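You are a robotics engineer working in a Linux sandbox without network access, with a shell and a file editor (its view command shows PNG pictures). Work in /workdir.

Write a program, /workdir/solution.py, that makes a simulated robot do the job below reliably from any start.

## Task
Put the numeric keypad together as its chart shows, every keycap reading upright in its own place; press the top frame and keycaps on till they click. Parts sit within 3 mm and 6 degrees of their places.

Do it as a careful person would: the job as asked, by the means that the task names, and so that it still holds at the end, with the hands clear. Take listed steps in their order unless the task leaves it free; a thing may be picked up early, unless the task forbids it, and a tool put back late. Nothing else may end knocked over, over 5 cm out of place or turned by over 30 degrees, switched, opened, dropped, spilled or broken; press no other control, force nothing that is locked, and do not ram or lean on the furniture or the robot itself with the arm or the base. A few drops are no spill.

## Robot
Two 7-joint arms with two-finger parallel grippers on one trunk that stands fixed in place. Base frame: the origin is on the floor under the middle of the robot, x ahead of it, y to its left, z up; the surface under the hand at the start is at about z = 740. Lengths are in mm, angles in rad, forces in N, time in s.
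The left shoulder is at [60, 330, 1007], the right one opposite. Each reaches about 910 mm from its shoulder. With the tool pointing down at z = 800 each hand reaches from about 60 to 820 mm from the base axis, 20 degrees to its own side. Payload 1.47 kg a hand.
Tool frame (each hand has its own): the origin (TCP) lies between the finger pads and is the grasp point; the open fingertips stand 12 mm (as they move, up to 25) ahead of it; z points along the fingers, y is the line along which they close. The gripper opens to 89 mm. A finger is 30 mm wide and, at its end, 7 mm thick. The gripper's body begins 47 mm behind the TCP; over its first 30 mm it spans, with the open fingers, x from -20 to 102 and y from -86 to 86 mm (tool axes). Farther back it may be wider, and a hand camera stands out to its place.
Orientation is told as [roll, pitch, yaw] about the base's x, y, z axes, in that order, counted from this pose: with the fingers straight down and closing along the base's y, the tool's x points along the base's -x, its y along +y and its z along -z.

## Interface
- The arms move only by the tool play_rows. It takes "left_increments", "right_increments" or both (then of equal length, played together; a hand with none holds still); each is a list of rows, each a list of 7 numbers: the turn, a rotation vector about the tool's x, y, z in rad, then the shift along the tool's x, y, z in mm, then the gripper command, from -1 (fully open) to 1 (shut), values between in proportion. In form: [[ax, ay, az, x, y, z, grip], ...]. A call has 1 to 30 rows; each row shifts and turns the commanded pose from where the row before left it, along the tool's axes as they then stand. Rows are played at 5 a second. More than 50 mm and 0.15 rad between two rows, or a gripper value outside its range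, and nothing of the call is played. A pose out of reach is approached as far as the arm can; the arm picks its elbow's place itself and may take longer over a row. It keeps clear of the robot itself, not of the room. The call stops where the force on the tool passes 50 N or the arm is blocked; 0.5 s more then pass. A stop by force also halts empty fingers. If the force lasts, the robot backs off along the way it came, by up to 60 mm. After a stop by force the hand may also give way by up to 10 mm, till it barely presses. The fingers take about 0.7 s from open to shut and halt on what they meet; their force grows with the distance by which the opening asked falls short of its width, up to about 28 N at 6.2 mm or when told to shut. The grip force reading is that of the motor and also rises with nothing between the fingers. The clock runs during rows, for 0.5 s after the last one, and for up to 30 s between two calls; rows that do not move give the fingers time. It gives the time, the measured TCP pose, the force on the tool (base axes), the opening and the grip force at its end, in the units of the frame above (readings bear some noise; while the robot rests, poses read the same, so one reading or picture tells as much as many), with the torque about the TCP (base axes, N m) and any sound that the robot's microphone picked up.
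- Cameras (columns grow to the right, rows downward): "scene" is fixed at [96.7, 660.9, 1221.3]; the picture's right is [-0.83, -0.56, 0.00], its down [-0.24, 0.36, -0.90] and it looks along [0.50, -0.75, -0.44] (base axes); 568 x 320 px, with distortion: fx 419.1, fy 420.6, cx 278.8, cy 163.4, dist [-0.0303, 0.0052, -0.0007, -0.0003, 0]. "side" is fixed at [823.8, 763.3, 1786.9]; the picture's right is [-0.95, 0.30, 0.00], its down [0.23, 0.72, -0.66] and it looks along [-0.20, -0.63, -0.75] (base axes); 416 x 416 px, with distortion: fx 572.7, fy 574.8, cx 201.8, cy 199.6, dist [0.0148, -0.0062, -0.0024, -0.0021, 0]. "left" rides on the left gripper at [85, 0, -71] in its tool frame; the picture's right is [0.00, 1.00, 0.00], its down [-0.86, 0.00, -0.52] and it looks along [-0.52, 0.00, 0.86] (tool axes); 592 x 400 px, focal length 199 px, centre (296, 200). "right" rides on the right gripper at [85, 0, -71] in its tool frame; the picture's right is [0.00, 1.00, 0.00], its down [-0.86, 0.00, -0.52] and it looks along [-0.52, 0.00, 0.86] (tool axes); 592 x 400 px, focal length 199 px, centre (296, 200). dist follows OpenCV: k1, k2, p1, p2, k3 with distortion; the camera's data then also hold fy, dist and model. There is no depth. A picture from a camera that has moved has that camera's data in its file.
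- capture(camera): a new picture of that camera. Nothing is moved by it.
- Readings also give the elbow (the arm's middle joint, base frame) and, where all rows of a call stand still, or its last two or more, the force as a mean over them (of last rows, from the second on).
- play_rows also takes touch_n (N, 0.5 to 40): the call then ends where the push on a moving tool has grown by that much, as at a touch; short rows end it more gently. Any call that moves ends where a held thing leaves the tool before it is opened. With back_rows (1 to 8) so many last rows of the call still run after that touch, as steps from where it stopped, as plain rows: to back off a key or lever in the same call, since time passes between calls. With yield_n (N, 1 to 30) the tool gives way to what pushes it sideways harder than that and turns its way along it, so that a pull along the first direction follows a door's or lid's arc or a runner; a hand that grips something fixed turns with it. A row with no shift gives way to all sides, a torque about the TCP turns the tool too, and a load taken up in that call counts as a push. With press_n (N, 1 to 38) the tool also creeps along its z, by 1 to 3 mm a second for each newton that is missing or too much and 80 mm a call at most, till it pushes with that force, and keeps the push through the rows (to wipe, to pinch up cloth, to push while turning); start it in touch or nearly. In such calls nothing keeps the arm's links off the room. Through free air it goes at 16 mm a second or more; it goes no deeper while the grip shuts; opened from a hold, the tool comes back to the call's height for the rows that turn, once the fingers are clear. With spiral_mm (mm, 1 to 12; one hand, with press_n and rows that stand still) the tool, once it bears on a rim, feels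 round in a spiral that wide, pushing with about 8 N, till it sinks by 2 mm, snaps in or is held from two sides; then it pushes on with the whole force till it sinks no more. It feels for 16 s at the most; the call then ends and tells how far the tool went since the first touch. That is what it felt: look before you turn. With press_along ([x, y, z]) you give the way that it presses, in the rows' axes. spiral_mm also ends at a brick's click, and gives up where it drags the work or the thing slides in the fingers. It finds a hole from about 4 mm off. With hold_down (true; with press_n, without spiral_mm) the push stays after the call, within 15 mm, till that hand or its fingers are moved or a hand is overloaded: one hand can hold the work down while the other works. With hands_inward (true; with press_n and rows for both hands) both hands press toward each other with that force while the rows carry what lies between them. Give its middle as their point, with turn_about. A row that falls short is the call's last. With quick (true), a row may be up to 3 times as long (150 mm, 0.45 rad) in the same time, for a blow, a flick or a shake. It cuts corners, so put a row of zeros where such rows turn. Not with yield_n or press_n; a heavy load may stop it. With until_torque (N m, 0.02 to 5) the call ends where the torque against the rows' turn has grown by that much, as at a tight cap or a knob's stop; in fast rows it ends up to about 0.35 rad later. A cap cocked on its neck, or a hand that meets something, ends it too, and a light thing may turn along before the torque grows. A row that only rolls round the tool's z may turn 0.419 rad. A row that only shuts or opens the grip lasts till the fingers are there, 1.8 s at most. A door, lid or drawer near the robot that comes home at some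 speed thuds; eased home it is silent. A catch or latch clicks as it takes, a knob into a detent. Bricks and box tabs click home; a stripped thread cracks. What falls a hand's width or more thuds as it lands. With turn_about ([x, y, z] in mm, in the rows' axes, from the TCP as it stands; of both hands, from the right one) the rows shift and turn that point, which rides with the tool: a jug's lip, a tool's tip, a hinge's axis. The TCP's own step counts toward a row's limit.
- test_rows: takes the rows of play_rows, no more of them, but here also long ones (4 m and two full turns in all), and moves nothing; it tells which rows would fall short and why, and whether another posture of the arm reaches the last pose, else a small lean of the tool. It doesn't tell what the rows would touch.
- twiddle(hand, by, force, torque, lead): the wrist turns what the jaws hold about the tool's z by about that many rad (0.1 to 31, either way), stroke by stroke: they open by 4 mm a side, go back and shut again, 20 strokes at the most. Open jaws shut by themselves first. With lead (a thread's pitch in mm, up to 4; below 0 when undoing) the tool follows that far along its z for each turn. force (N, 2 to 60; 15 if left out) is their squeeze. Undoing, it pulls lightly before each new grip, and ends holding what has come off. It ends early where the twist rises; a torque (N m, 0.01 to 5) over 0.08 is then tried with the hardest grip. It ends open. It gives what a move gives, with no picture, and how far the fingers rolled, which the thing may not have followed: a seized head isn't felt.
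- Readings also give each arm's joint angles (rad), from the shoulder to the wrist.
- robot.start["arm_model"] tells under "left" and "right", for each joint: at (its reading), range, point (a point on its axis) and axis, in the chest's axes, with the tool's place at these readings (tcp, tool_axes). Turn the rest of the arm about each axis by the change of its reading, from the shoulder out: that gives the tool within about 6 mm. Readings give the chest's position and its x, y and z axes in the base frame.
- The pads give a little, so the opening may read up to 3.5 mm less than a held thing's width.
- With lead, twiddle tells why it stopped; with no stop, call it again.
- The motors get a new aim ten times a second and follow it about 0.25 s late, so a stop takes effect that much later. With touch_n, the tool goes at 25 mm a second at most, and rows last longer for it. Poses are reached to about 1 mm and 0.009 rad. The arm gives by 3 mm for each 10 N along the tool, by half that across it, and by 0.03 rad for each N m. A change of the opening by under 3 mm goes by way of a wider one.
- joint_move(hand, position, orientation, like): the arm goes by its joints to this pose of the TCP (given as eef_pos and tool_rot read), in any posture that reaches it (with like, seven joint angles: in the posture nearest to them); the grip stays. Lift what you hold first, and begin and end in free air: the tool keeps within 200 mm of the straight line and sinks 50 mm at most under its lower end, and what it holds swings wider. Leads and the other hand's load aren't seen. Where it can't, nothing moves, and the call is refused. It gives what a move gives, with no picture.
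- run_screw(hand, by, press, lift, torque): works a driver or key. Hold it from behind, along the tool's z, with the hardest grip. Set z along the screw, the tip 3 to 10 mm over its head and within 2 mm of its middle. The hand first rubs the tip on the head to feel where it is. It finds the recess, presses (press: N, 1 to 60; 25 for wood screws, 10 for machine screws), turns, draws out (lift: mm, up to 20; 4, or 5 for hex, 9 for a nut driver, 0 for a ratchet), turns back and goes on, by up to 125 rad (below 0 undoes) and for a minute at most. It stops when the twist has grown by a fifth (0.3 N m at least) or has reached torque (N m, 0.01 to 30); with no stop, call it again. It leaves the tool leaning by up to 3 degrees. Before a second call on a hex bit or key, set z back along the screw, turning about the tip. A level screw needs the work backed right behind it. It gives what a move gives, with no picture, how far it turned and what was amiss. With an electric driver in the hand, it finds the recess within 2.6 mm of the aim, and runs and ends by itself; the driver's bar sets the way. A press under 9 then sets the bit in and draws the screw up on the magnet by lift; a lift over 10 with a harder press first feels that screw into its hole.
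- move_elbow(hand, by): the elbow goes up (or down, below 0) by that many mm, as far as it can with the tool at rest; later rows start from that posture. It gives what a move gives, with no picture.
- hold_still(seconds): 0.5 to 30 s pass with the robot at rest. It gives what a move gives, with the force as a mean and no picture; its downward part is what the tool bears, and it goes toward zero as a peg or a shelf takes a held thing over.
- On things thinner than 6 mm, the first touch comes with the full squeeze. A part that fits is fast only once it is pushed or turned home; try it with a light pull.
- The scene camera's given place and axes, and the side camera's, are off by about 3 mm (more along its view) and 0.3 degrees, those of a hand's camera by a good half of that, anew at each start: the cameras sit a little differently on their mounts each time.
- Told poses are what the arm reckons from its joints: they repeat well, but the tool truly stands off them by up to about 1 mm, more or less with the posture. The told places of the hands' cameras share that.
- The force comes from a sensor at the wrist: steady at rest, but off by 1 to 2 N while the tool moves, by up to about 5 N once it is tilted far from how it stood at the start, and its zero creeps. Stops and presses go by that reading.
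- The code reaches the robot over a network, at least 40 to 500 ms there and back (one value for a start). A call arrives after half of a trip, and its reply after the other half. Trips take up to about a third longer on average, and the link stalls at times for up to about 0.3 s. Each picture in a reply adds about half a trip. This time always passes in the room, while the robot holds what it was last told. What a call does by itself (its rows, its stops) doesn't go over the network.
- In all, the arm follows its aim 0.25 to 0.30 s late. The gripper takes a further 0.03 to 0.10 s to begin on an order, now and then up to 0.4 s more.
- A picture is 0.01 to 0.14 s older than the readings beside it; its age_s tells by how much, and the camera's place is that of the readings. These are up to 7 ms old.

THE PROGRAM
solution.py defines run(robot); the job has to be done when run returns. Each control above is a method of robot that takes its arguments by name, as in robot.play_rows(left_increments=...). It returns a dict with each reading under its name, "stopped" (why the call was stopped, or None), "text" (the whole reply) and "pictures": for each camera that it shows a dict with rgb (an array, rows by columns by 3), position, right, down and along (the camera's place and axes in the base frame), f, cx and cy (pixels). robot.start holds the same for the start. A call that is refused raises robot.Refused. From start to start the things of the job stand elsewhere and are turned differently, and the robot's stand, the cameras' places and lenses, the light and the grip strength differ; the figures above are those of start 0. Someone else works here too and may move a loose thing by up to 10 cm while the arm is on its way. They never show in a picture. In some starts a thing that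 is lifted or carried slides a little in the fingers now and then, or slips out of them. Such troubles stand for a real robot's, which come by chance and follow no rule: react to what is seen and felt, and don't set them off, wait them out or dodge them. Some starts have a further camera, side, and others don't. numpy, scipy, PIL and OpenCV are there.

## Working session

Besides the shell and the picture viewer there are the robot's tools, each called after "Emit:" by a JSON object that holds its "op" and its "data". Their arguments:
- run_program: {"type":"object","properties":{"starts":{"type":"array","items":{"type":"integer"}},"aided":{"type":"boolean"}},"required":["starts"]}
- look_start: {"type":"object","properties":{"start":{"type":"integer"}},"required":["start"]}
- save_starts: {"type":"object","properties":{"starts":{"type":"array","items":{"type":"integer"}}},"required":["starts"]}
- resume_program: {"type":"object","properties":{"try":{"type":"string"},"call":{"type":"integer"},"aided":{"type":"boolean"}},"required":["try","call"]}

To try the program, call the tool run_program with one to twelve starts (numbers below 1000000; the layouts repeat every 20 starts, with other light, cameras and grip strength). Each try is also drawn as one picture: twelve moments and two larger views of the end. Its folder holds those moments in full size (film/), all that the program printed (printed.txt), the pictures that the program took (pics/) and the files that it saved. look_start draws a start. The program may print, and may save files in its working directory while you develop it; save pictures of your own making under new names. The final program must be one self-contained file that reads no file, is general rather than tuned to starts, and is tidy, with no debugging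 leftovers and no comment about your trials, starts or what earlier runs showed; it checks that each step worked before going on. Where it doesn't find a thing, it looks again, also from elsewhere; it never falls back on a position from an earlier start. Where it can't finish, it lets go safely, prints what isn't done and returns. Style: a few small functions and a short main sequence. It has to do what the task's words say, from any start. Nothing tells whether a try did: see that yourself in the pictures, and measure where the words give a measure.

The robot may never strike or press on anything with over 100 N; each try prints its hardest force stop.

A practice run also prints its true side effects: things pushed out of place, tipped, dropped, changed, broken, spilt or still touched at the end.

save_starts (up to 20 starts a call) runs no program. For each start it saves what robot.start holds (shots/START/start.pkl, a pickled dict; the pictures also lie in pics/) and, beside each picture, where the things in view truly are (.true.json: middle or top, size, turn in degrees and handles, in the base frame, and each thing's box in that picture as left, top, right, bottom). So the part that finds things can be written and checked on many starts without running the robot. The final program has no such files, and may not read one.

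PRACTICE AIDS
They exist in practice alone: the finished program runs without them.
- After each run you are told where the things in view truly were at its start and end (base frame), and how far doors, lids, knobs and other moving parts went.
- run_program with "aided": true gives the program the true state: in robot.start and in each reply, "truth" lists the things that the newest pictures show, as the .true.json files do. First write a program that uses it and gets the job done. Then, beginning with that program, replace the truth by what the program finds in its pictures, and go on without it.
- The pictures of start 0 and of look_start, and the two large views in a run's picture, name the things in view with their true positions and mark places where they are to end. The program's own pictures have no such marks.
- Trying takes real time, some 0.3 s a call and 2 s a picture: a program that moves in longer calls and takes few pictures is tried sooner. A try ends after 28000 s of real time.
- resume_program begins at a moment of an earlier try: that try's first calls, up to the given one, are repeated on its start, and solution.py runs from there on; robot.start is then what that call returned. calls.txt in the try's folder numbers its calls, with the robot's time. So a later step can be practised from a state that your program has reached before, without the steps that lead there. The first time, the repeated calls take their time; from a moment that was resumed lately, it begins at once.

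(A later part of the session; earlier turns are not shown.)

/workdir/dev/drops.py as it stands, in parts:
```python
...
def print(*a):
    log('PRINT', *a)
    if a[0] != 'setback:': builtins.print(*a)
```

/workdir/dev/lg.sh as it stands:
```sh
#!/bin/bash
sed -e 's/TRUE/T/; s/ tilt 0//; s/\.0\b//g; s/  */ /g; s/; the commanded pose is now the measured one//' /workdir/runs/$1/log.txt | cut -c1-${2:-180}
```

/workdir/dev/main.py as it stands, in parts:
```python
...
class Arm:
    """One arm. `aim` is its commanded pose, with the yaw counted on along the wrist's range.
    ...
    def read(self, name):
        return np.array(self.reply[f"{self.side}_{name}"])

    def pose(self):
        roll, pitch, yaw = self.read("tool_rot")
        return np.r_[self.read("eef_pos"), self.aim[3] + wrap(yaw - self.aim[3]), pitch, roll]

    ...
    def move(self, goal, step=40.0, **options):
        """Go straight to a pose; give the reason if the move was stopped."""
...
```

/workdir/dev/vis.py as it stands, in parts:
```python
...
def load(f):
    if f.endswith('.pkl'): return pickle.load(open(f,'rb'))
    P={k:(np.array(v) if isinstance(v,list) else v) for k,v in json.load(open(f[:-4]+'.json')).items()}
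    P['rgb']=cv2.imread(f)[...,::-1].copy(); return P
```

```bash
cd /workdir/dev; ls ../runs/017_start5 | head -20; sed -n '1080,1090p;1140,1158p' ../runs/017_start5/calls.txt | cut -c1-260; grep -n "elbow" ../runs/017_start5/log.txt | head -3 | cut -c1-200; for r in ../runs/01[4-7]*; do echo $r $(grep -c elbow $r/log.txt); done
```

```text
calls.txt
film
film.png
fits.pkl
log.txt
map1.png
map10.png
map11.png
map12.png
map13.png
map14.png
map15.png
map16.png
map17.png
map18.png
map19.png
map2.png
map20.png
map21.png
map22.png
1080 1738.2 s play_rows
1081 1739.5 s play_rows
1082 1741.2 s play_rows
1083 1742.5 s move_elbow
1084 1747.0 s play_rows
1085 1750.2 s play_rows
1086 1752.0 s play_rows
1087 1753.3 s play_rows
1088 1754.9 s play_rows
1089 1757.2 s play_rows
1090 1758.7 s play_rows
1140 1841.3 s play_rows
1141 1843.6 s play_rows
1142 1846.3 s play_rows
1143 1847.6 s play_rows
1144 1849.3 s play_rows
1145 1851.4 s play_rows
1146 1853.8 s play_rows
1147 1855.3 s play_rows
1148 1857.5 s play_rows
1149 1858.8 s play_rows
1150 1860.4 s play_rows
1151 1863.9 s play_rows
1152 1865.0 s play_rows
1153 1865.3 s capture
1154 1867.4 s play_rows
1155 1869.5 s play_rows
1156 1871.5 s play_rows
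1157 1873.1 s play_rows
1158 1875.7 s play_rows
246:[1146 1854s]   elbow right (625.3,-422.5,783.7|-135.6,0.4,0.0) [ 354.1 -367.  1037.9] [ 0.    1.34 -0.8   0.58 -2.35 -1.39  1.96]
247:[1147 1855s]   elbow right (625.1,-422.0,774.6|-135.5,0.5,0.0) [ 354.1 -364.9 1036.9] [ 0.01  1.34 -0.79  0.6  -2.35 -1.36  1.95]
248:[1148 1858s]   elbow right (625.1,-422.7,771.1|-135.6,0.4,0.0) [ 354.2 -364.9 1035. ] [ 0.01  1.35 -0.79  0.6  -2.34 -1.36  1.95]
../runs/014_start0 4
../runs/014_start17 1
../runs/014_start4 0
../runs/014_start6 0
../runs/015_start0 12
../runs/015_start4 4
../runs/015_start6 0
../runs/016_start11 0
../runs/016_start14 0
../runs/016_start16 0
../runs/016_start17 0
../runs/016_start19 0
../runs/016_start3 3
../runs/016_start6 0
../runs/016_start9 3
../runs/017_start1 12
../runs/017_start2 22
../runs/017_start5 28
../runs/017_start7 25
```

```bash
cd /workdir/dev; for s in 2 7; do echo == $s; ./lg.sh 017_start$s 150 | grep -E "PRINT|DROPPED|oblong|pushed|stray|inplace.*:" | grep -v "setback: emulated" | cut -c1-150; done
```

```text
== 2
[45 74s] DROPPED switch board T [557, -157, 764] -88
[81 128s] DROPPED switch board T [555, -126, 764] -87
[145 228s] DROPPED top frame T [613, -211, 766] -94 tilt 14
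[179 279s] DROPPED top frame T [572, -160, 766] -90
[209 322s] pushed top frame T [572, -160, 765] -90
[246 367s] DROPPED 7 T [496, -192, 769] -105
[252 375s] oblong 41 (502,-189.9,740|-89.9,0,0) (22.00001335144043, 22.000038146972656)
[259 387s] picked right a stray keycap [ 0. 18. 0. 0. 0.] tool (502,-189.9,830.9|-89.9,0,0) op 17.6 25 
[337 498s] DROPPED 6 T [590, -173, 771] -116 tilt 95
[343 503s] oblong 52 (592.5,-174.9,740|-180,0,0) (18.000057220458984, 22.00001335144043)
[350 515s] picked right a stray keycap [ 0. 18. 0. 0. 0.] tool (592.5,-174.9,830.9|-180,0,0) op 19.2 24.8 
[379 557s] oblong 58 (565.8,-419.4,740|104,0,0) (15.764815330505371, 18.91777801513672)
[409 609s] DROPPED 8 T [521, -283, 749] -53 tilt 95
[461 679s] oblong 69 (521.4,-282.8,740|-54.5,0,0) (14.298460006713867, 19.41335678100586)
[490 730s] DROPPED 4 T [510, -144, 766] -80 tilt 99
[496 738s] oblong 71 (514.4,-142.5,740|-179.9,0,0) (18.00004005432129, 21.000009536743164)
[503 750s] picked right a stray keycap [ 1. 18. 0. 0. 0.] tool (514.4,-142.5,830.9|-89.9,0,0) op 12.5 24.7 
[552 820s] oblong 80 (379.1,-148.7,740|-14,0,0) (15.037208557128906, 19.160314559936523)
[578 868s] PRINT setback: the fingers missed +
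[585 875s] inplace 82 0 7:0.50/0 8:0.50/0 6:0.50/0
[585 875s] oblong 82 (529.6,-159.5,740|-179.9,0,0) (77.00003814697266, 104)
[592 889s] PRINT setback: the fingers missed a stray keycap
[599 897s] oblong 83 (536.3,-168,740|-179.9,0,0) (80.00004577636719, 86.00000762939453)
[606 911s] PRINT setback: the fingers missed a stray keycap
[613 919s] oblong 84 (543.6,-168.5,740|3.4,0,0) (20.20037078857422, 86.7911605834961)
[620 932s] PRINT setback: the fingers missed a stray keycap
[652 967s] PRINT setback: no room to look at a part
[657 974s] inplace 91 2 7:0.87/0.3 8:0.87/0.3 6:0.17/3.4
[657 974s] oblong 91 (629.5,-170.2,740|-177.4,0,0) (56.21003341674805, 82.30229949951172)
[657 974s] PRINT setback: no room to take a stray keycap
[663 980s] oblong 92 (586.9,-148.4,740|2,0,0) (44.18059539794922, 44.559730529785156)
[663 980s] PRINT setback: no room to take a stray keycap
[667 984s] oblong 93 (567,-160,740|-89.9,0,0) (70.0000228881836, 118.00003051757812)
[667 984s] PRINT setback: no room to take a stray keycap
[671 992s] PRINT not done: 9, 4, 5, 1, 2, 3, 0, +, =, ENTER
== 7
[49 72s] DROPPED switch board T [553, -182, 764] 170
[88 130s] DROPPED switch board T [546, -146, 764] 173 tilt 4
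[159 225s] DROPPED top frame T [551, -142, 773] 173 tilt 2
[200 290s] DROPPED top frame T [552, -125, 768] 173 tilt 1
[293 405s] DROPPED = T [572, -106, 769] 175
[300 412s] oblong 45 (573,-110.3,740|87.8,0,0) (21.0000057220459, 21.00005340576172)
[308 424s] picked right a stray keycap [ 1. 18. 0. 0. 0.] tool (573,-110.3,830.9|177.8,0,0) op 17.2 21.9 
[364 490s] inplace 53 1 +:0.73/1.1
[381 513s] DROPPED 7 T [533, -160, 771] -12 tilt 95
[390 525s] inplace 55 1 +:0.72/1.1
[390 525s] oblong 55 (535.6,-161.8,740|-2.3,0,0) (25.000051498413086, 26.000009536743164)
[398 536s] picked right a stray keycap [ 3. 18. 0. 0. 0.] tool (535.6,-161.8,830.9|-92.3,0,0) op 12 21.6 
[407 548s] inplace 56 1 +:0.67/0.6
[429 572s] oblong 61 (432.6,-298.2,740|-39.8,0,0) (14.468169212341309, 19.461605072021484)
[482 649s] DROPPED 2 T [533, -199, 781] 152
[537 714s] PRINT setback: the fingers missed 1
[546 727s] inplace 76 2 8:0.88/0.9 =:0.88/0.8
[546 727s] oblong 76 (567.1,-190.2,740|-91.4,0,0) (43.0000114440918, 51.000057220458984)
[552 737s] PRINT setback: the fingers missed a stray keycap
[559 743s] oblong 77 (559.3,-156.4,740|-176.4,0,0) (70.00005340576172, 92.00000762939453)
[565 753s] PRINT setback: the fingers missed a stray keycap
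[571 758s] inplace 78 0 8:0.50/0 =:-0.06/1.2
[571 758s] oblong 78 (584.6,-123.1,740|-154.6,0,0) (74.27813720703125, 142.0569305419922)
[577 768s] PRINT setback: the fingers missed a stray keycap
[583 773s] inplace 79 0 8:0.50/0 =:0.50/0
[586 776s] inplace 80 0 8:0.50/0 =:0.50/0
[586 776s] PRINT setback: a keycap has left its place
[590 779s] inplace 81 1 =:0.99/0.9
[594 784s] inplace 82 2 8:0.91/0.8 =:0.96/0.9
[613 808s] PRINT setback: stopped in row 9 (right hand): the arm was blocked (forearm on something outside)
[618 814s] inplace 86 1 =:0.98/0.9
[627 827s] pushed = T [532, -114, 767] -176
[627 827s] oblong 86 (557.5,-119.4,740|-178.1,0,0) (103.41661071777344, 108.44422149658203)
[633 838s] PRINT setback: the fingers missed a stray keycap
[639 846s] oblong 87 (549.6,-126.8,740|-176.4,0,0) (74.00004577636719, 98)
[645 855s] PRINT setback: the fingers missed a stray keycap
[651 860s] oblong 88 (558.1,-117.9,740|-176.3,0,0) (104.00003051757812, 107.00000762939453)
[657 871s] PRINT setback: the fingers missed a stray keycap
[666 881s] inplace 90 2 8:0.96/0.1
[686 900s] PRINT setback: no room to look at a part
[692 907s] inplace 95 1 8:0.87/0.5 =:0.60/0.7
[700 919s] pushed 8 T [563, -189, 767] -176
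[700 919s] oblong 95 (561.5,-163.3,740|3.7,0,0) (71.00006103515625, 114)
[706 929s] PRINT setback: the fingers missed a stray keycap
[751 973s] PRINT setback: the fingers missed 3
[761 989s] PRINT setback: the keypad is not where it was
[766 994s] PRINT not done: 7, 9, 4, 5, 6, 1, 2, 3, 0, +, ENTER
```

```bash
cd /workdir/dev; ./lg.sh 017_start2 190 | awk -F'[][ ]' '$2>=550 && $2<=586' | head -40; echo; ./lg.sh 017_start7 190 | awk -F'[][ ]' '$2>=425 && $2<=546' | head -70
```

```text
[552 820s] read 80 [ 375.71 -148.21 740. ] -> 8 (375.3,-159.2,740|-107.2,0,0) 0.685 T [616, -160, 767] -90
[552 820s] oblong 80 (379.1,-148.7,740|-14,0,0) (15.037208557128906, 19.160314559936523)
[560 836s] picked right a fallen keycap [ 0. 19.16 -20. 3.5 -0.35] tool (364.2,-144.9,810.9|-14,-20.1,0) op 17.6 25 
[562 844s] elbow right (464,-361.8,807.5|175.7,51.1,0.4) [ 202.1 -548.9 1150.9] [ 1.96 -0.99 -1.97 2.9 0.42 -1.3 -0.95]
[563 846s] elbow right (464.7,-362.3,780|175.8,51.2,0.4) [ 218.9 -554.1 1121. ] [ 2.02 -1.08 -2.1 2.86 0.31 -1.36 -0.95]
[564 847s] elbow right (464.3,-362,770|175.8,51.2,0.4) [ 225.1 -555. 1109.8] [ 2.05 -1.12 -2.15 2.84 0.27 -1.38 -0.96]
[565 849s] elbow right (464.2,-362,769.9|175.8,51.2,0.4) [ 225.1 -555. 1109.8] [ 2.05 -1.12 -2.15 2.84 0.27 -1.38 -0.96]
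[566 850s] MOVED four keycap [479, -363, 749] -3 -> [478, -363, 746] -4 0 hand (464.2,-362,769.9|175.8,51.2,0.4)
[566 850s] elbow right (464.2,-362,769.9|175.8,51.2,0.4) [ 225.1 -555. 1109.8] [ 2.05 -1.12 -2.15 2.84 0.27 -1.38 -0.96]
[567 851s] elbow right (464.7,-361.9,814.2|175.8,51.2,0.3) [ 195.8 -545.1 1160.9] [ 1.94 -0.95 -1.94 2.91 0.44 -1.27 -0.93]
[567 851s] set_down right (479.9,-361.8,740|175.7,0,0)
[571 857s] read 81 [524. -45. 740.] -> + (525.2,-44.5,740|-158.6,0,0) 0.995 T [524, -45, 746] -159
[574 861s] elbow right (461.1,-44.8,813.8|178.6,0.3,-0.4) [ 356.1 -301.8 1027. ] [ 3.06 -1.52 -1.48 1.55 1.62 -1.65 -1.65]
[578 868s] PRINT setback: the fingers missed +
[585 875s] inplace 82 0 7:0.50/0 8:0.50/0 6:0.50/0
[585 875s] oblong 82 (529.6,-159.5,740|-179.9,0,0) (77.00003814697266, 104)

[425 567s] survey 8 19
[427 571s] elbow right (426.7,-372.7,814.5|-90.2,0,0) [ 81.2 -478.1 1265.1] [ 1.35 -0.51 -1.51 2.55 -0.76 0.78 -1.12]
[428 572s] elbow right (427.4,-372.6,814.5|-90.2,-0.1,0) [ 82. -477. 1264.9] [ 1.36 -0.51 -1.51 2.55 -0.76 0.78 -1.12]
[429 572s] read 61 [ 428.34 -301.3 740. ] -> 8 (440.6,-302.2,740|137.8,0,0) 0.702 T [452, -102, 746] -71
[429 572s] oblong 61 (432.6,-298.2,740|-39.8,0,0) (14.468169212341309, 19.461605072021484)
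[430 574s] elbow right (427.4,-372.5,814.5|-90.2,-0.1,0) [ 82. -477. 1264.9] [ 1.36 -0.51 -1.51 2.55 -0.76 0.78 -1.12]
[437 585s] picked right a fallen keycap [ 0. 19.46 -20. 3.5 -0.35] tool (420.8,-288.4,810.9|-39.8,-20.1,0) op 17.6 22 
[443 596s] MOVED seven keycap [601, -412, 749] -6 -> [600, -412, 746] -7 0 hand (583.8,-409.8,770.1|171.4,51.3,0.1)
[444 597s] set_down right (597.4,-411.5,740|171.4,0,0)
[448 601s] read 62 [ 447.68 -105.25 740. ] -> 8 (452.3,-102.7,740|-71.4,0,0) 0.954 T [452, -102, 746] -71
[455 612s] picked right 8 [ 3 17 0 0 0] tool (452.3,-102.7,811.1|-161.4,0,0) op 17.2 21.6 T [452, -102, 786] -71
[458 617s] held 63 8 (0.9,0.4,-31.1|90,0,0) 0.71 op 17.2 case (553.6,-128.6,740|177.7,0,0)
[461 621s] insert 8 h=0.7 op 17.2 seat (551.8,-172.3,761|177.7,0,0) T [552, -171, 768] 178 tilt 1
[462 623s] call right {'press_n': 11, 'yield_n': 2} (552,-171.3,791.4|87.5,0.2,-0.1) F [-1.3 -0.4 10.6] [-0.02 0.03] op 17.2 22 None {'heard': 'snap'}
[468 628s] inplace 64 2 
[471 631s] read 65 [462.4 -24.15 740. ] -> 2 (466.5,-23.2,740|108.7,0,0) 0.974 T [466, -23, 746] 109
[478 642s] picked right 2 [ 0 17 0 0 0] tool (466.5,-23.2,811.1|108.7,0,0) op 16.8 21.6 T [466, -23, 786] 109
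[480 647s] MOVED two keycap [534, -199, 786] 152 -> [534, -198, 781] 152 0 hand (533.6,-199.5,810.5|152.2,-0.1,-0.2)
[482 649s] DROPPED 2 T [533, -199, 781] 152
[482 649s] PRINT setback: emulated
[489 659s] set_down right (334,-80,740|177.4,0,0)
[493 664s] inplace 66 2 
[496 667s] inplace 67 2 
[511 685s] elbow right (523.7,-284.9,1004.3|-145.4,14.8,0.6) [ 241. -467.1 1199.1] [-0.88 0.87 1.67 1.63 2.21 -1.36 -2.94]
[512 686s] elbow right (523.7,-284.8,1004.1|-145.4,14.8,0.5) [ 241. -467.1 1199.1] [-0.88 0.87 1.67 1.63 2.21 -1.36 -2.94]
[517 690s] survey 9 17
[520 693s] read 72 [328.1 -76.05 740. ] -> + (324.8,-62.4,740|-47.4,0,0) 0.673 T [695, 198, 746] 121
[523 696s] read 73 [598.91 15.09 740. ] -> 4 (585.8,5.9,740|35.7,0,0) 0.664 T [660, 16, 746] 42
[525 700s] MOVED keypad case [553, -128, 749] 178 -> [559, -136, 749] 179 0 hand (558.7,-199.3,810.3|-145.4,15.1,0.3)
[525 700s] MOVED switch board [553, -124, 758] 178 -> [559, -133, 758] 179 0 hand (558.7,-199.3,810.3|-145.4,15.1,0.3)
[525 700s] MOVED top frame [553, -128, 765] 178 -> [559, -136, 765] 179 0 hand (558.7,-199.3,810.3|-145.4,15.1,0.3)
[525 700s] MOVED eight keycap [552, -172, 767] 178 -> [558, -181, 767] 179 0 hand (558.7,-199.3,810.3|-145.4,15.1,0.3)
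[525 700s] MOVED equals keycap [528, -93, 767] 178 -> [534, -102, 767] 179 0 hand (558.7,-199.3,810.3|-145.4,15.1,0.3)
[527 701s] read 74 [660.77 18.86 740. ] -> = (640.8,12.9,740|0,0,0) 0.500 T [534, -102, 767] 179
[531 705s] read 75 [619.98 68.72 740. ] -> 1 (620.3,67.1,740|-168.1,0,0) 0.945 T [620, 67, 746] -167
[534 709s] elbow right (667.6,-167.5,821.4|-146.1,15.3,0.4) [ 355.1 -305.9 1035.9] [-0.1 1.49 1.68 0.76 1.52 -1.44 -3.06]
[535 710s] elbow right (667.5,-167.4,821.4|-146.1,15.3,0.4) [ 355.1 -305.9 1035.9] [-0.1 1.49 1.68 0.76 1.52 -1.44 -3.06]
[536 713s] elbow right (669.1,-166.1,811.5|-146.1,15.2,0.4) [ 355. -303. 1032.] [-0.08 1.5 1.67 0.74 1.51 -1.42 -3.08]
[537 714s] elbow right (669.1,-166.1,811.5|-146.1,15.2,0.4) [ 355. -303. 1032.] [-0.09 1.5 1.67 0.74 1.51 -1.42 -3.07]
[537 714s] PRINT setback: the fingers missed 1
[538 715s] elbow right (669.1,-166.1,811.5|-146.1,15.2,0.4) [ 355. -303. 1032.] [-0.08 1.5 1.67 0.74 1.51 -1.42 -3.07]
[546 727s] inplace 76 2 8:0.88/0.9 =:0.88/0.8
[546 727s] oblong 76 (567.1,-190.2,740|-91.4,0,0) (43.0000114440918, 51.000057220458984)
```

```bash
cd /workdir/dev; python3 -c "
import pickle,numpy as np
s=pickle.load(open('../shots/0/start.pkl','rb'))
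for side in ('right','left'):
    m=s['arm_model'][side]
    print(side, {k:(v if k!='joints' else None) for k,v in m.items()} if isinstance(m,dict) else m)
    for j in m.get('joints',[]): print(j)
"; ls; for r in ../runs/01[4-7]*; do grep -H elbow $r/log.txt | awk '{print}' | sed 's/  */ /g' | cut -c9-170 | head -3; done
```

```text
right {'at': [0.8484, -0.30857, -0.1946, 2.06717, -0.06004, 1.37916, -2.46737], 'range': [[-3.05433, 3.05433], [-2.02458, 2.05949], [-3.05433, 3.05433], [-0.05236, 3.15905], [-3.05433, 3.05433], [-1.65806, 3.10669], [-3.05433, 3.05433]], 'point': [[60.0, -330.0, 0.0], [60.0, -330.0, 0.0], [1.2, -396.8, 279.2], [41.2, -366.7, 294.8], [318.3, -151.1, 305.1], [318.3, -151.1, 305.1], [377.6, -103.8, 208.0]], 'axis': [[0.0, 0.0, 1.0], [-0.7503, 0.6611, 0.0], [-0.2008, -0.2279, 0.9528], [-0.6143, 0.7869, 0.0587], [0.7667, 0.6128, -0.1917], [-0.6244, 0.7811, -0.0001], [-0.0009, -0.0008, -1.0]], 'slides': [False, False, False, False, False, False, False], 'tcp': [377.4, -103.9, 58.2], 'tool_axes': [[-1.0, -0.0001, 0.0009], [-0.0001, 1.0, -0.0008], [-0.0009, -0.0008, -1.0]]}
left {'at': [-0.48136, 0.44838, 0.85539, 1.57725, -0.34924, 1.27601, -2.71416], 'range': [[-3.05433, 3.05433], [-2.02458, 2.05949], [-3.05433, 3.05433], [-0.05236, 3.15905], [-3.05433, 3.05433], [-1.65806, 3.10669], [-3.05433, 3.05433]], 'point': [[60.0, 330.0, 0.0], [60.0, 330.0, 0.0], [172.6, 388.8, 264.0], [218.4, 368.0, 249.1], [546.9, 247.5, 219.4], [546.9, 247.5, 219.4], [616.1, 216.0, 122.5]], 'axis': [[0.0, 0.0, -1.0], [-0.463, 0.8864, 0.0], [-0.3842, -0.2007, -0.9012], [0.2993, 0.8963, -0.3272], [-0.8709, 0.3967, 0.2902], [0.4147, 0.91, 0.0004], [-0.0005, -0.0002, 1.0]], 'slides': [False, False, False, False, False, False, False], 'tcp': [616.2, 216.0, -27.3], 'tool_axes':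 [[-1.0, 0.0001, -0.0005], [0.0001, 1.0, 0.0002], [0.0005, 0.0002, -1.0]]}
base.py
core.py
dbg.py
drops.py
dv.py
e1.py
e10.py
e11.py
e12.py
e2.py
e3.py
ed.py
lg.sh
main.py
main_v1.py
main_v2.py
main_v3.py
mont.py
st.py
t1.py
t10.py
t11.py
t12.py
t2.py
t3.py
t4.py
t5.py
t6.py
t7.py
t8.py
t9.py
vis.py
wrap.py
014_start0/log.txt:[25 40s] elbow right (573.0,-19.5,815.5|92.8,0.0,-0.1) [ 184.1 -128. 1187. ] [ 1.18 0.79 -0.82 1.62 0.66 1.02 1.68]
014_start0/log.txt:[143 223s] elbow right (398.5,190.2,780.1|-178.3,-0.2,-0.1) [ 179. -128.1 1191. ] [ 1.05 0.73 -0.07 1.55 0.07 0.87 0.92]
014_start0/log.txt:[144 225s] elbow right (398.4,189.8,771.2|-178.3,-0.2,-0.1) [ 181.1 -126. 1187. ] [ 1.05 0.74 -0.07 1.55 0.07 0.85 0.92]
014_start17/log.txt:[26 39s] elbow right (639.5,3.8,814.8|91.8,0.0,0.1) [ 240. -126.1 1127.9] [ 0.99 1.02 -0.81 1.18 0.72 1.21 1.73]
015_start0/log.txt:[322 454s] elbow right (399.1,190.3,771.5|-178.6,0.1,0.0) [ 137.1 -98.1 1176.1] [ 1.34 0.8 -0.45 1.54 0.41 0.9 0.73]
015_start0/log.txt:[323 455s] elbow right (399.1,190.2,772.4|-178.6,0.1,0.0) [ 137.1 -98.1 1177. ] [ 1.34 0.8 -0.45 1.54 0.41 0.9 0.73]
015_start0/log.txt:[377 532s] elbow right (454.5,-54.2,933.1|-116.3,43.2,1.5) [ 159.1 -486. 1240.1] [-1.29 0.67 1.67 2.57 -0.98 0.14 0.04]
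015_start4/log.txt:[98 154s] elbow right (574.8,-552.7,795.2|-118.9,-0.1,-0.3) [ 218. -450. 1229.] [-0.75 0.56 0.38 1.84 -0.28 0.8 -1.29]
015_start4/log.txt:[99 155s] elbow right (576.0,-552.6,786.0|-118.9,-0.1,-0.2) [ 221.1 -452. 1225. ] [-0.74 0.58 0.38 1.84 -0.29 0.78 -1.28]
015_start4/log.txt:[100 158s] elbow right (575.4,-552.4,775.6|-118.9,-0.1,-0.2) [ 224.8 -453.9 1222. ] [-0.74 0.6 0.37 1.84 -0.3 0.76 -1.28]
016_start3/log.txt:[80 126s] elbow right (646.2,-678.1,813.0|-89.8,0.0,-0.2) [ 286. -468. 1141.9] [-0.55 0.92 0.03 1.11 -0.03 1.11 -2.1 ]
016_start3/log.txt:[81 127s] elbow right (646.3,-678.0,812.9|-89.8,0.1,-0.3) [ 287. -467.9 1142.2] [-0.55 0.92 0.03 1.1 -0.03 1.12 -2.1 ]
016_start3/log.txt:[83 128s] elbow right (646.3,-678.0,813.0|-89.8,0.1,-0.3) [ 287. -467.9 1142.2] [-0.55 0.92 0.03 1.1 -0.03 1.12 -2.1 ]
016_start9/log.txt:[459 897s] elbow right (383.1,282.3,814.3|113.0,0.2,-0.1) [ 170.9 -81. 1127.1] [ 1.19 0.98 -0.19 1.01 0.17 1.16 2.18]
016_start9/log.txt:[460 898s] elbow right (382.8,282.5,814.5|113.1,0.1,0.0) [ 170.9 -81. 1127.1] [ 1.19 0.98 -0.19 1.01 0.17 1.16 2.18]
016_start9/log.txt:[462 901s] elbow right (382.8,282.5,814.5|113.1,0.0,0.0) [ 170.9 -81. 1127.1] [ 1.19 0.98 -0.19 1.01 0.17 1.16 2.18]
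017_start1/log.txt:[754 1042s] elbow right (423.4,202.6,807.8|-124.2,51.7,0.0) [ 55. -45.8 1096.9] [ 1.76 1.19 -1.19 2. -0.72 -0.91 1.43]
017_start1/log.txt:[755 1045s] elbow right (423.6,202.7,779.6|-124.4,51.7,0.0) [ 59. -41.1 1079. ] [ 1.74 1.25 -1.14 1.98 -0.64 -0.92 1.39]
017_start1/log.txt:[756 1046s] elbow right (424.1,202.8,770.5|-124.4,51.8,0.0) [ 59.1 -39. 1069.9] [ 1.74 1.28 -1.14 1.98 -0.61 -0.93 1.4 ]
017_start2/log.txt:[562 844s] elbow right (464.0,-361.8,807.5|175.7,51.1,0.4) [ 202.1 -548.9 1150.9] [ 1.96 -0.99 -1.97 2.9 0.42 -1.3 -0.95]
017_start2/log.txt:[563 846s] elbow right (464.7,-362.3,780.0|175.8,51.2,0.4) [ 218.9 -554.1 1121. ] [ 2.02 -1.08 -2.1 2.86 0.31 -1.36 -0.95]
017_start2/log.txt:[564 847s] elbow right (464.3,-362.0,770.0|175.8,51.2,0.4) [ 225.1 -555. 1109.8] [ 2.05 -1.12 -2.15 2.84 0.27 -1.38 -0.96]
017_start5/log.txt:[1146 1854s] elbow right (625.3,-422.5,783.7|-135.6,0.4,0.0) [ 354.1 -367. 1037.9] [ 0. 1.34 -0.8 0.58 -2.35 -1.39 1.96]
017_start5/log.txt:[1147 1855s] elbow right (625.1,-422.0,774.6|-135.5,0.5,0.0) [ 354.1 -364.9 1036.9] [ 0.01 1.34 -0.79 0.6 -2.35 -1.36 1.95]
017_start5/log.txt:[1148 1858s] elbow right (625.1,-422.7,771.1|-135.6,0.4,0.0) [ 354.2 -364.9 1035. ] [ 0.01 1.35 -0.79 0.6 -2.34 -1.36 1.95]
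017_start7/log.txt:[427 571s] elbow right (426.7,-372.7,814.5|-90.2,0.0,0.0) [ 81.2 -478.1 1265.1] [ 1.35 -0.51 -1.51 2.55 -0.76 0.78 -1.12]
017_start7/log.txt:[428 572s] elbow right (427.4,-372.6,814.5|-90.2,-0.1,0.0) [ 82. -477. 1264.9] [ 1.36 -0.51 -1.51 2.55 -0.76 0.78 -1.12]
017_start7/log.txt:[430 574s] elbow right (427.4,-372.5,814.5|-90.2,-0.1,0.0) [ 82. -477. 1264.9] [ 1.36 -0.51 -1.51 2.55 -0.76 0.78 -1.12]
```

```bash
cd /workdir/dev; cat ed.py; cp main.py main_v4.py; (cat main.py; cat <<'E'

def run(robot):
    a = Arm(robot, "right")
    print(a.aim, a.read("joint angles"))
    a.move(np.r_[a.aim[:2], 920, a.aim[3:]]); print(a.pose(), a.read("joint angles"), a.reply["text"][:300])
    a.move(np.r_[480, -250, 1000, a.aim[3:]]); print(a.pose(), a.read("joint angles"), a.reply["text"][:300])
    a.move(np.r_[480, -250, 1000, 3.14, 0, 0]); print(a.pose(), a.read("joint angles"), a.reply["text"][:600], a.reply.keys())
    a.aim = a.pose()
    r = robot.joint_move(hand="right", position=[480, -250, 1000], orientation=[0, 0, 3.14], like=[0, 0.3, 0, 1.7, 0, 1.2, 0])
    print(r["text"])
E
) > ../solution.py
```

```text
def edit(*pairs,f='main.py'):
    s=open(f).read()
    for a,b in pairs:
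        assert s.count(a)==1,(s.count(a),a)
        s=s.replace(a,b)
    open(f,'w').write(s)
```

Emit:
{"op": "resume_program", "data": {"try": "017_start2", "call": 571, "aided": true}}

```text
start 2: the program ran to its end; ended at 870 s after 7 calls; force stops 0; side effects: none; picture: runs/018_start2/film.png
truly, at the start (base frame, mm): keypad case middle [572.0, -160.0, 749.0], turned -90.0 degrees; switch board middle [476.0, -284.0, 746.0], turned -101.0 degrees; top frame middle [650.0, -355.0, 750.0], turned -14.0 degrees; seven keycap middle [401.0, -122.0, 746.0], turned -36.0 degrees; eight keycap middle [690.0, -99.0, 746.0], turned -79.0 degrees; nine keycap middle [731.0, 49.0, 746.0], turned -2.0 degrees; four keycap middle [642.0, -72.0, 746.0], turned 160.0 degrees; five keycap middle [671.0, 60.0, 746.0], turned -22.0 degrees; six keycap middle [432.0, -82.0, 746.0], turned -124.0 degrees; one keycap middle [604.0, 225.0, 746.0], turned 93.0 degrees; two keycap middle [572.0, 97.0, 746.0], turned -35.0 degrees; three keycap middle [629.0, 178.0, 746.0], turned 143.0 degrees; zero keycap middle [432.0, 71.0, 746.0], turned -100.0 degrees; plus keycap middle [524.0, -45.0, 746.0], turned -159.0 degrees; equals keycap middle [618.0, 50.0, 746.0], turned -23.0 degrees; enter keycap middle [581.0, 0.0, 746.0], turned -150.0 degrees
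truly, at the end (base frame, mm): keypad case middle [572.0, -160.0, 749.0], turned -90.0 degrees; switch board middle [568.0, -160.0, 758.0], turned -90.0 degrees; top frame middle [572.0, -160.0, 765.0], turned -90.0 degrees; seven keycap middle [616.0, -134.0, 767.0], turned -90.0 degrees; eight keycap middle [616.0, -160.0, 767.0], turned -90.0 degrees; nine keycap middle [731.0, 49.0, 746.0], turned -2.0 degrees; four keycap middle [478.0, -363.0, 746.0], turned -4.0 degrees; five keycap middle [671.0, 60.0, 746.0], turned -22.0 degrees; six keycap middle [590.0, -186.0, 767.0], turned -90.0 degrees; one keycap middle [604.0, 225.0, 746.0], turned 93.0 degrees; two keycap middle [572.0, 97.0, 746.0], turned -35.0 degrees; three keycap middle [629.0, 178.0, 746.0], turned 143.0 degrees; zero keycap middle [432.0, 71.0, 746.0], turned -100.0 degrees; plus keycap middle [524.0, -45.0, 746.0], turned -159.0 degrees; equals keycap middle [618.0, 50.0, 746.0], turned -23.0 degrees; enter keycap middle [581.0, 0.0, 746.0], turned -150.0 degrees
 0.002, 1.572]
left_ft_force: [0.0, 0.8, -0.2]
left_torque: [-0.1, -0.01, -0.01]
left_opening: 88.8
left_grip_force: 0.0
left_joint angles: [0.126, 0.03, -0.253, 1.913, 0.009, 1.199, -1.7]
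left_elbow: [121.2, 336.0, 1297.9]
righ
[ 4.794e+02 -2.534e+02  9.399e+02  3.063e+00  7.000e-03 -5.000e-03] [ 2.44  -0.951 -1.583  1.724  2.18  -1.464 -2.075] clock: 862.8
left_eef_pos: [540.6, 389.5, 999.7]
left_tool_rot: [-0.002, 0.002, 1.572]
left_ft_force: [-0.1, 0.4, -0.1]
left_torque: [-0.05, -0.04, 0.0]
left_opening: 88.8
left_grip_force: 0.0
left_joint angles: [0.126, 0.03, -0.253, 1.913, 0.009, 1.199, -1.7]
left_elbow: [121.2, 336.0, 1297.9]
righ
[ 4.799e+02 -2.526e+02  9.403e+02  3.138e+00 -2.000e-03 -7.000e-03] [ 2.754 -0.49  -2.334  1.627  2.773 -1.187 -2.635] clock: 865.3
left_eef_pos: [540.4, 390.1, 999.6]
left_tool_rot: [-0.002, 0.002, 1.572]
left_ft_force: [0.1, 0.6, -0.1]
left_torque: [-0.08, 0.0, -0.01]
left_opening: 88.8
left_grip_force: 0.0
left_joint angles: [0.126, 0.03, -0.253, 1.913, 0.009, 1.199, -1.7]
left_elbow: [120.1, 336.2, 1298.0]
right_eef_pos: [479.9, -252.6, 940.3]
right_tool_rot: [-0.007, -0.002, 3.138]
right_ft_force: [2.0, -0.4, -1.4]
right_torque: [0.04, 0.27, 0.0]
right_opening: 88.8
right_grip_force: 0.0
right_joint angles: [2.754, -0.49, -2.334, 1.627, 2.773, -1.187, -2.635]
right_elbow: [232.1, -359.0, 1247.9]
right joi dict_keys(['stopped', 'text', 'clock', 'left_eef_pos', 'left_tool_rot', 'left_ft_force', 'left_torque', 'left_opening', 'left_grip_force', 'left_joint angles', 'left_elbow', 'right_eef_pos', 'right_tool_rot', 'right_ft_force', 'right_torque', 'right_opening', 'right_grip_force', 'right_joint angles', 'right_elbow', "right joints allow a turn about the tool's z of", 'chest position', 'chest axes', 'truth', 'pictures'])
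clock: 870.1
left_eef_pos: [540.5, 390.0, 999.6]
left_tool_rot: [-0.002, 0.002, 1.572]
left_ft_force: [0.0, 0.4, 0.1]
left_torque: [-0.03, -0.01, -0.01]
left_opening: 88.8
left_grip_force: 0.0
left_joint angles: [0.126, 0.03, -0.253, 1.915, 0.009, 1.199, -1.7]
left_elbow: [121.0, 336.0, 1298.1]
right_eef_pos: [479.5, -250.0, 999.7]
right_tool_rot: [0.002, -0.002, 3.134]
right_ft_force: [1.8, -0.2, -1.6]
right_torque: [0.03, 0.27, -0.01]
right_opening: 88.8
right_grip_force: 0.0
right_joint angles: [0.117, -0.161, 0.066, 2.119, 0.01, 1.185, 0.187]
right_elbow: [64.0, -326.1, 1305.0]
chest position: [0.1, 0.0, 1006.9]
chest axes: [[1.0, -0.0001, -0.0001], [0.0001, 1.0, -0.0001], [0.0001, 0.0001, 1.0]]
```

```bash
cd /workdir/dev; grep -v "^left_" ../runs/018_start2/printed.txt | cut -c1-200 | head -30; cat ../runs/018_start2/calls.txt | tail -8
```

```text
[ 4.529e+02 -4.260e+01  8.143e+02  3.068e+00  1.100e-02  2.000e-03] [ 3.06  -1.386 -1.606  1.574  1.745 -1.538 -1.581]
[ 4.531e+02 -4.520e+01  8.612e+02  3.070e+00  1.000e-02 -5.000e-03] [ 3.056 -1.382 -1.492  1.552  1.749 -1.648 -1.59 ] clock: 859.6
righ
[ 4.794e+02 -2.534e+02  9.399e+02  3.063e+00  7.000e-03 -5.000e-03] [ 2.44  -0.951 -1.583  1.724  2.18  -1.464 -2.075] clock: 862.8
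righ
[ 4.799e+02 -2.526e+02  9.403e+02  3.138e+00 -2.000e-03 -7.000e-03] [ 2.754 -0.49  -2.334  1.627  2.773 -1.187 -2.635] clock: 865.3
right_eef_pos: [479.9, -252.6, 940.3]
right_tool_rot: [-0.007, -0.002, 3.138]
right_ft_force: [2.0, -0.4, -1.4]
right_torque: [0.04, 0.27, 0.0]
right_opening: 88.8
right_grip_force: 0.0
right_joint angles: [2.754, -0.49, -2.334, 1.627, 2.773, -1.187, -2.635]
right_elbow: [232.1, -359.0, 1247.9]
right joi dict_keys(['stopped', 'text', 'clock', 'left_eef_pos', 'left_tool_rot', 'left_ft_force', 'left_torque', 'left_opening', 'left_grip_force', 'left_joint angles', 'left_elbow', 'right_eef_pos',
clock: 870.1
right_eef_pos: [479.5, -250.0, 999.7]
right_tool_rot: [0.002, -0.002, 3.134]
right_ft_force: [1.8, -0.2, -1.6]
right_torque: [0.03, 0.27, -0.01]
right_opening: 88.8
right_grip_force: 0.0
right_joint angles: [0.117, -0.161, 0.066, 2.119, 0.01, 1.185, 0.187]
right_elbow: [64.0, -326.1, 1305.0]
chest position: [0.1, 0.0, 1006.9]
chest axes: [[1.0, -0.0001, -0.0001], [0.0001, 1.0, -0.0001], [0.0001, 0.0001, 1.0]]
571 856.8 s capture
572 858.0 s move_elbow
573 859.6 s play_rows
574 860.7 s move_elbow
575 862.8 s play_rows
576 864.4 s move_elbow
577 865.3 s play_rows
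578 870.1 s joint_move
```

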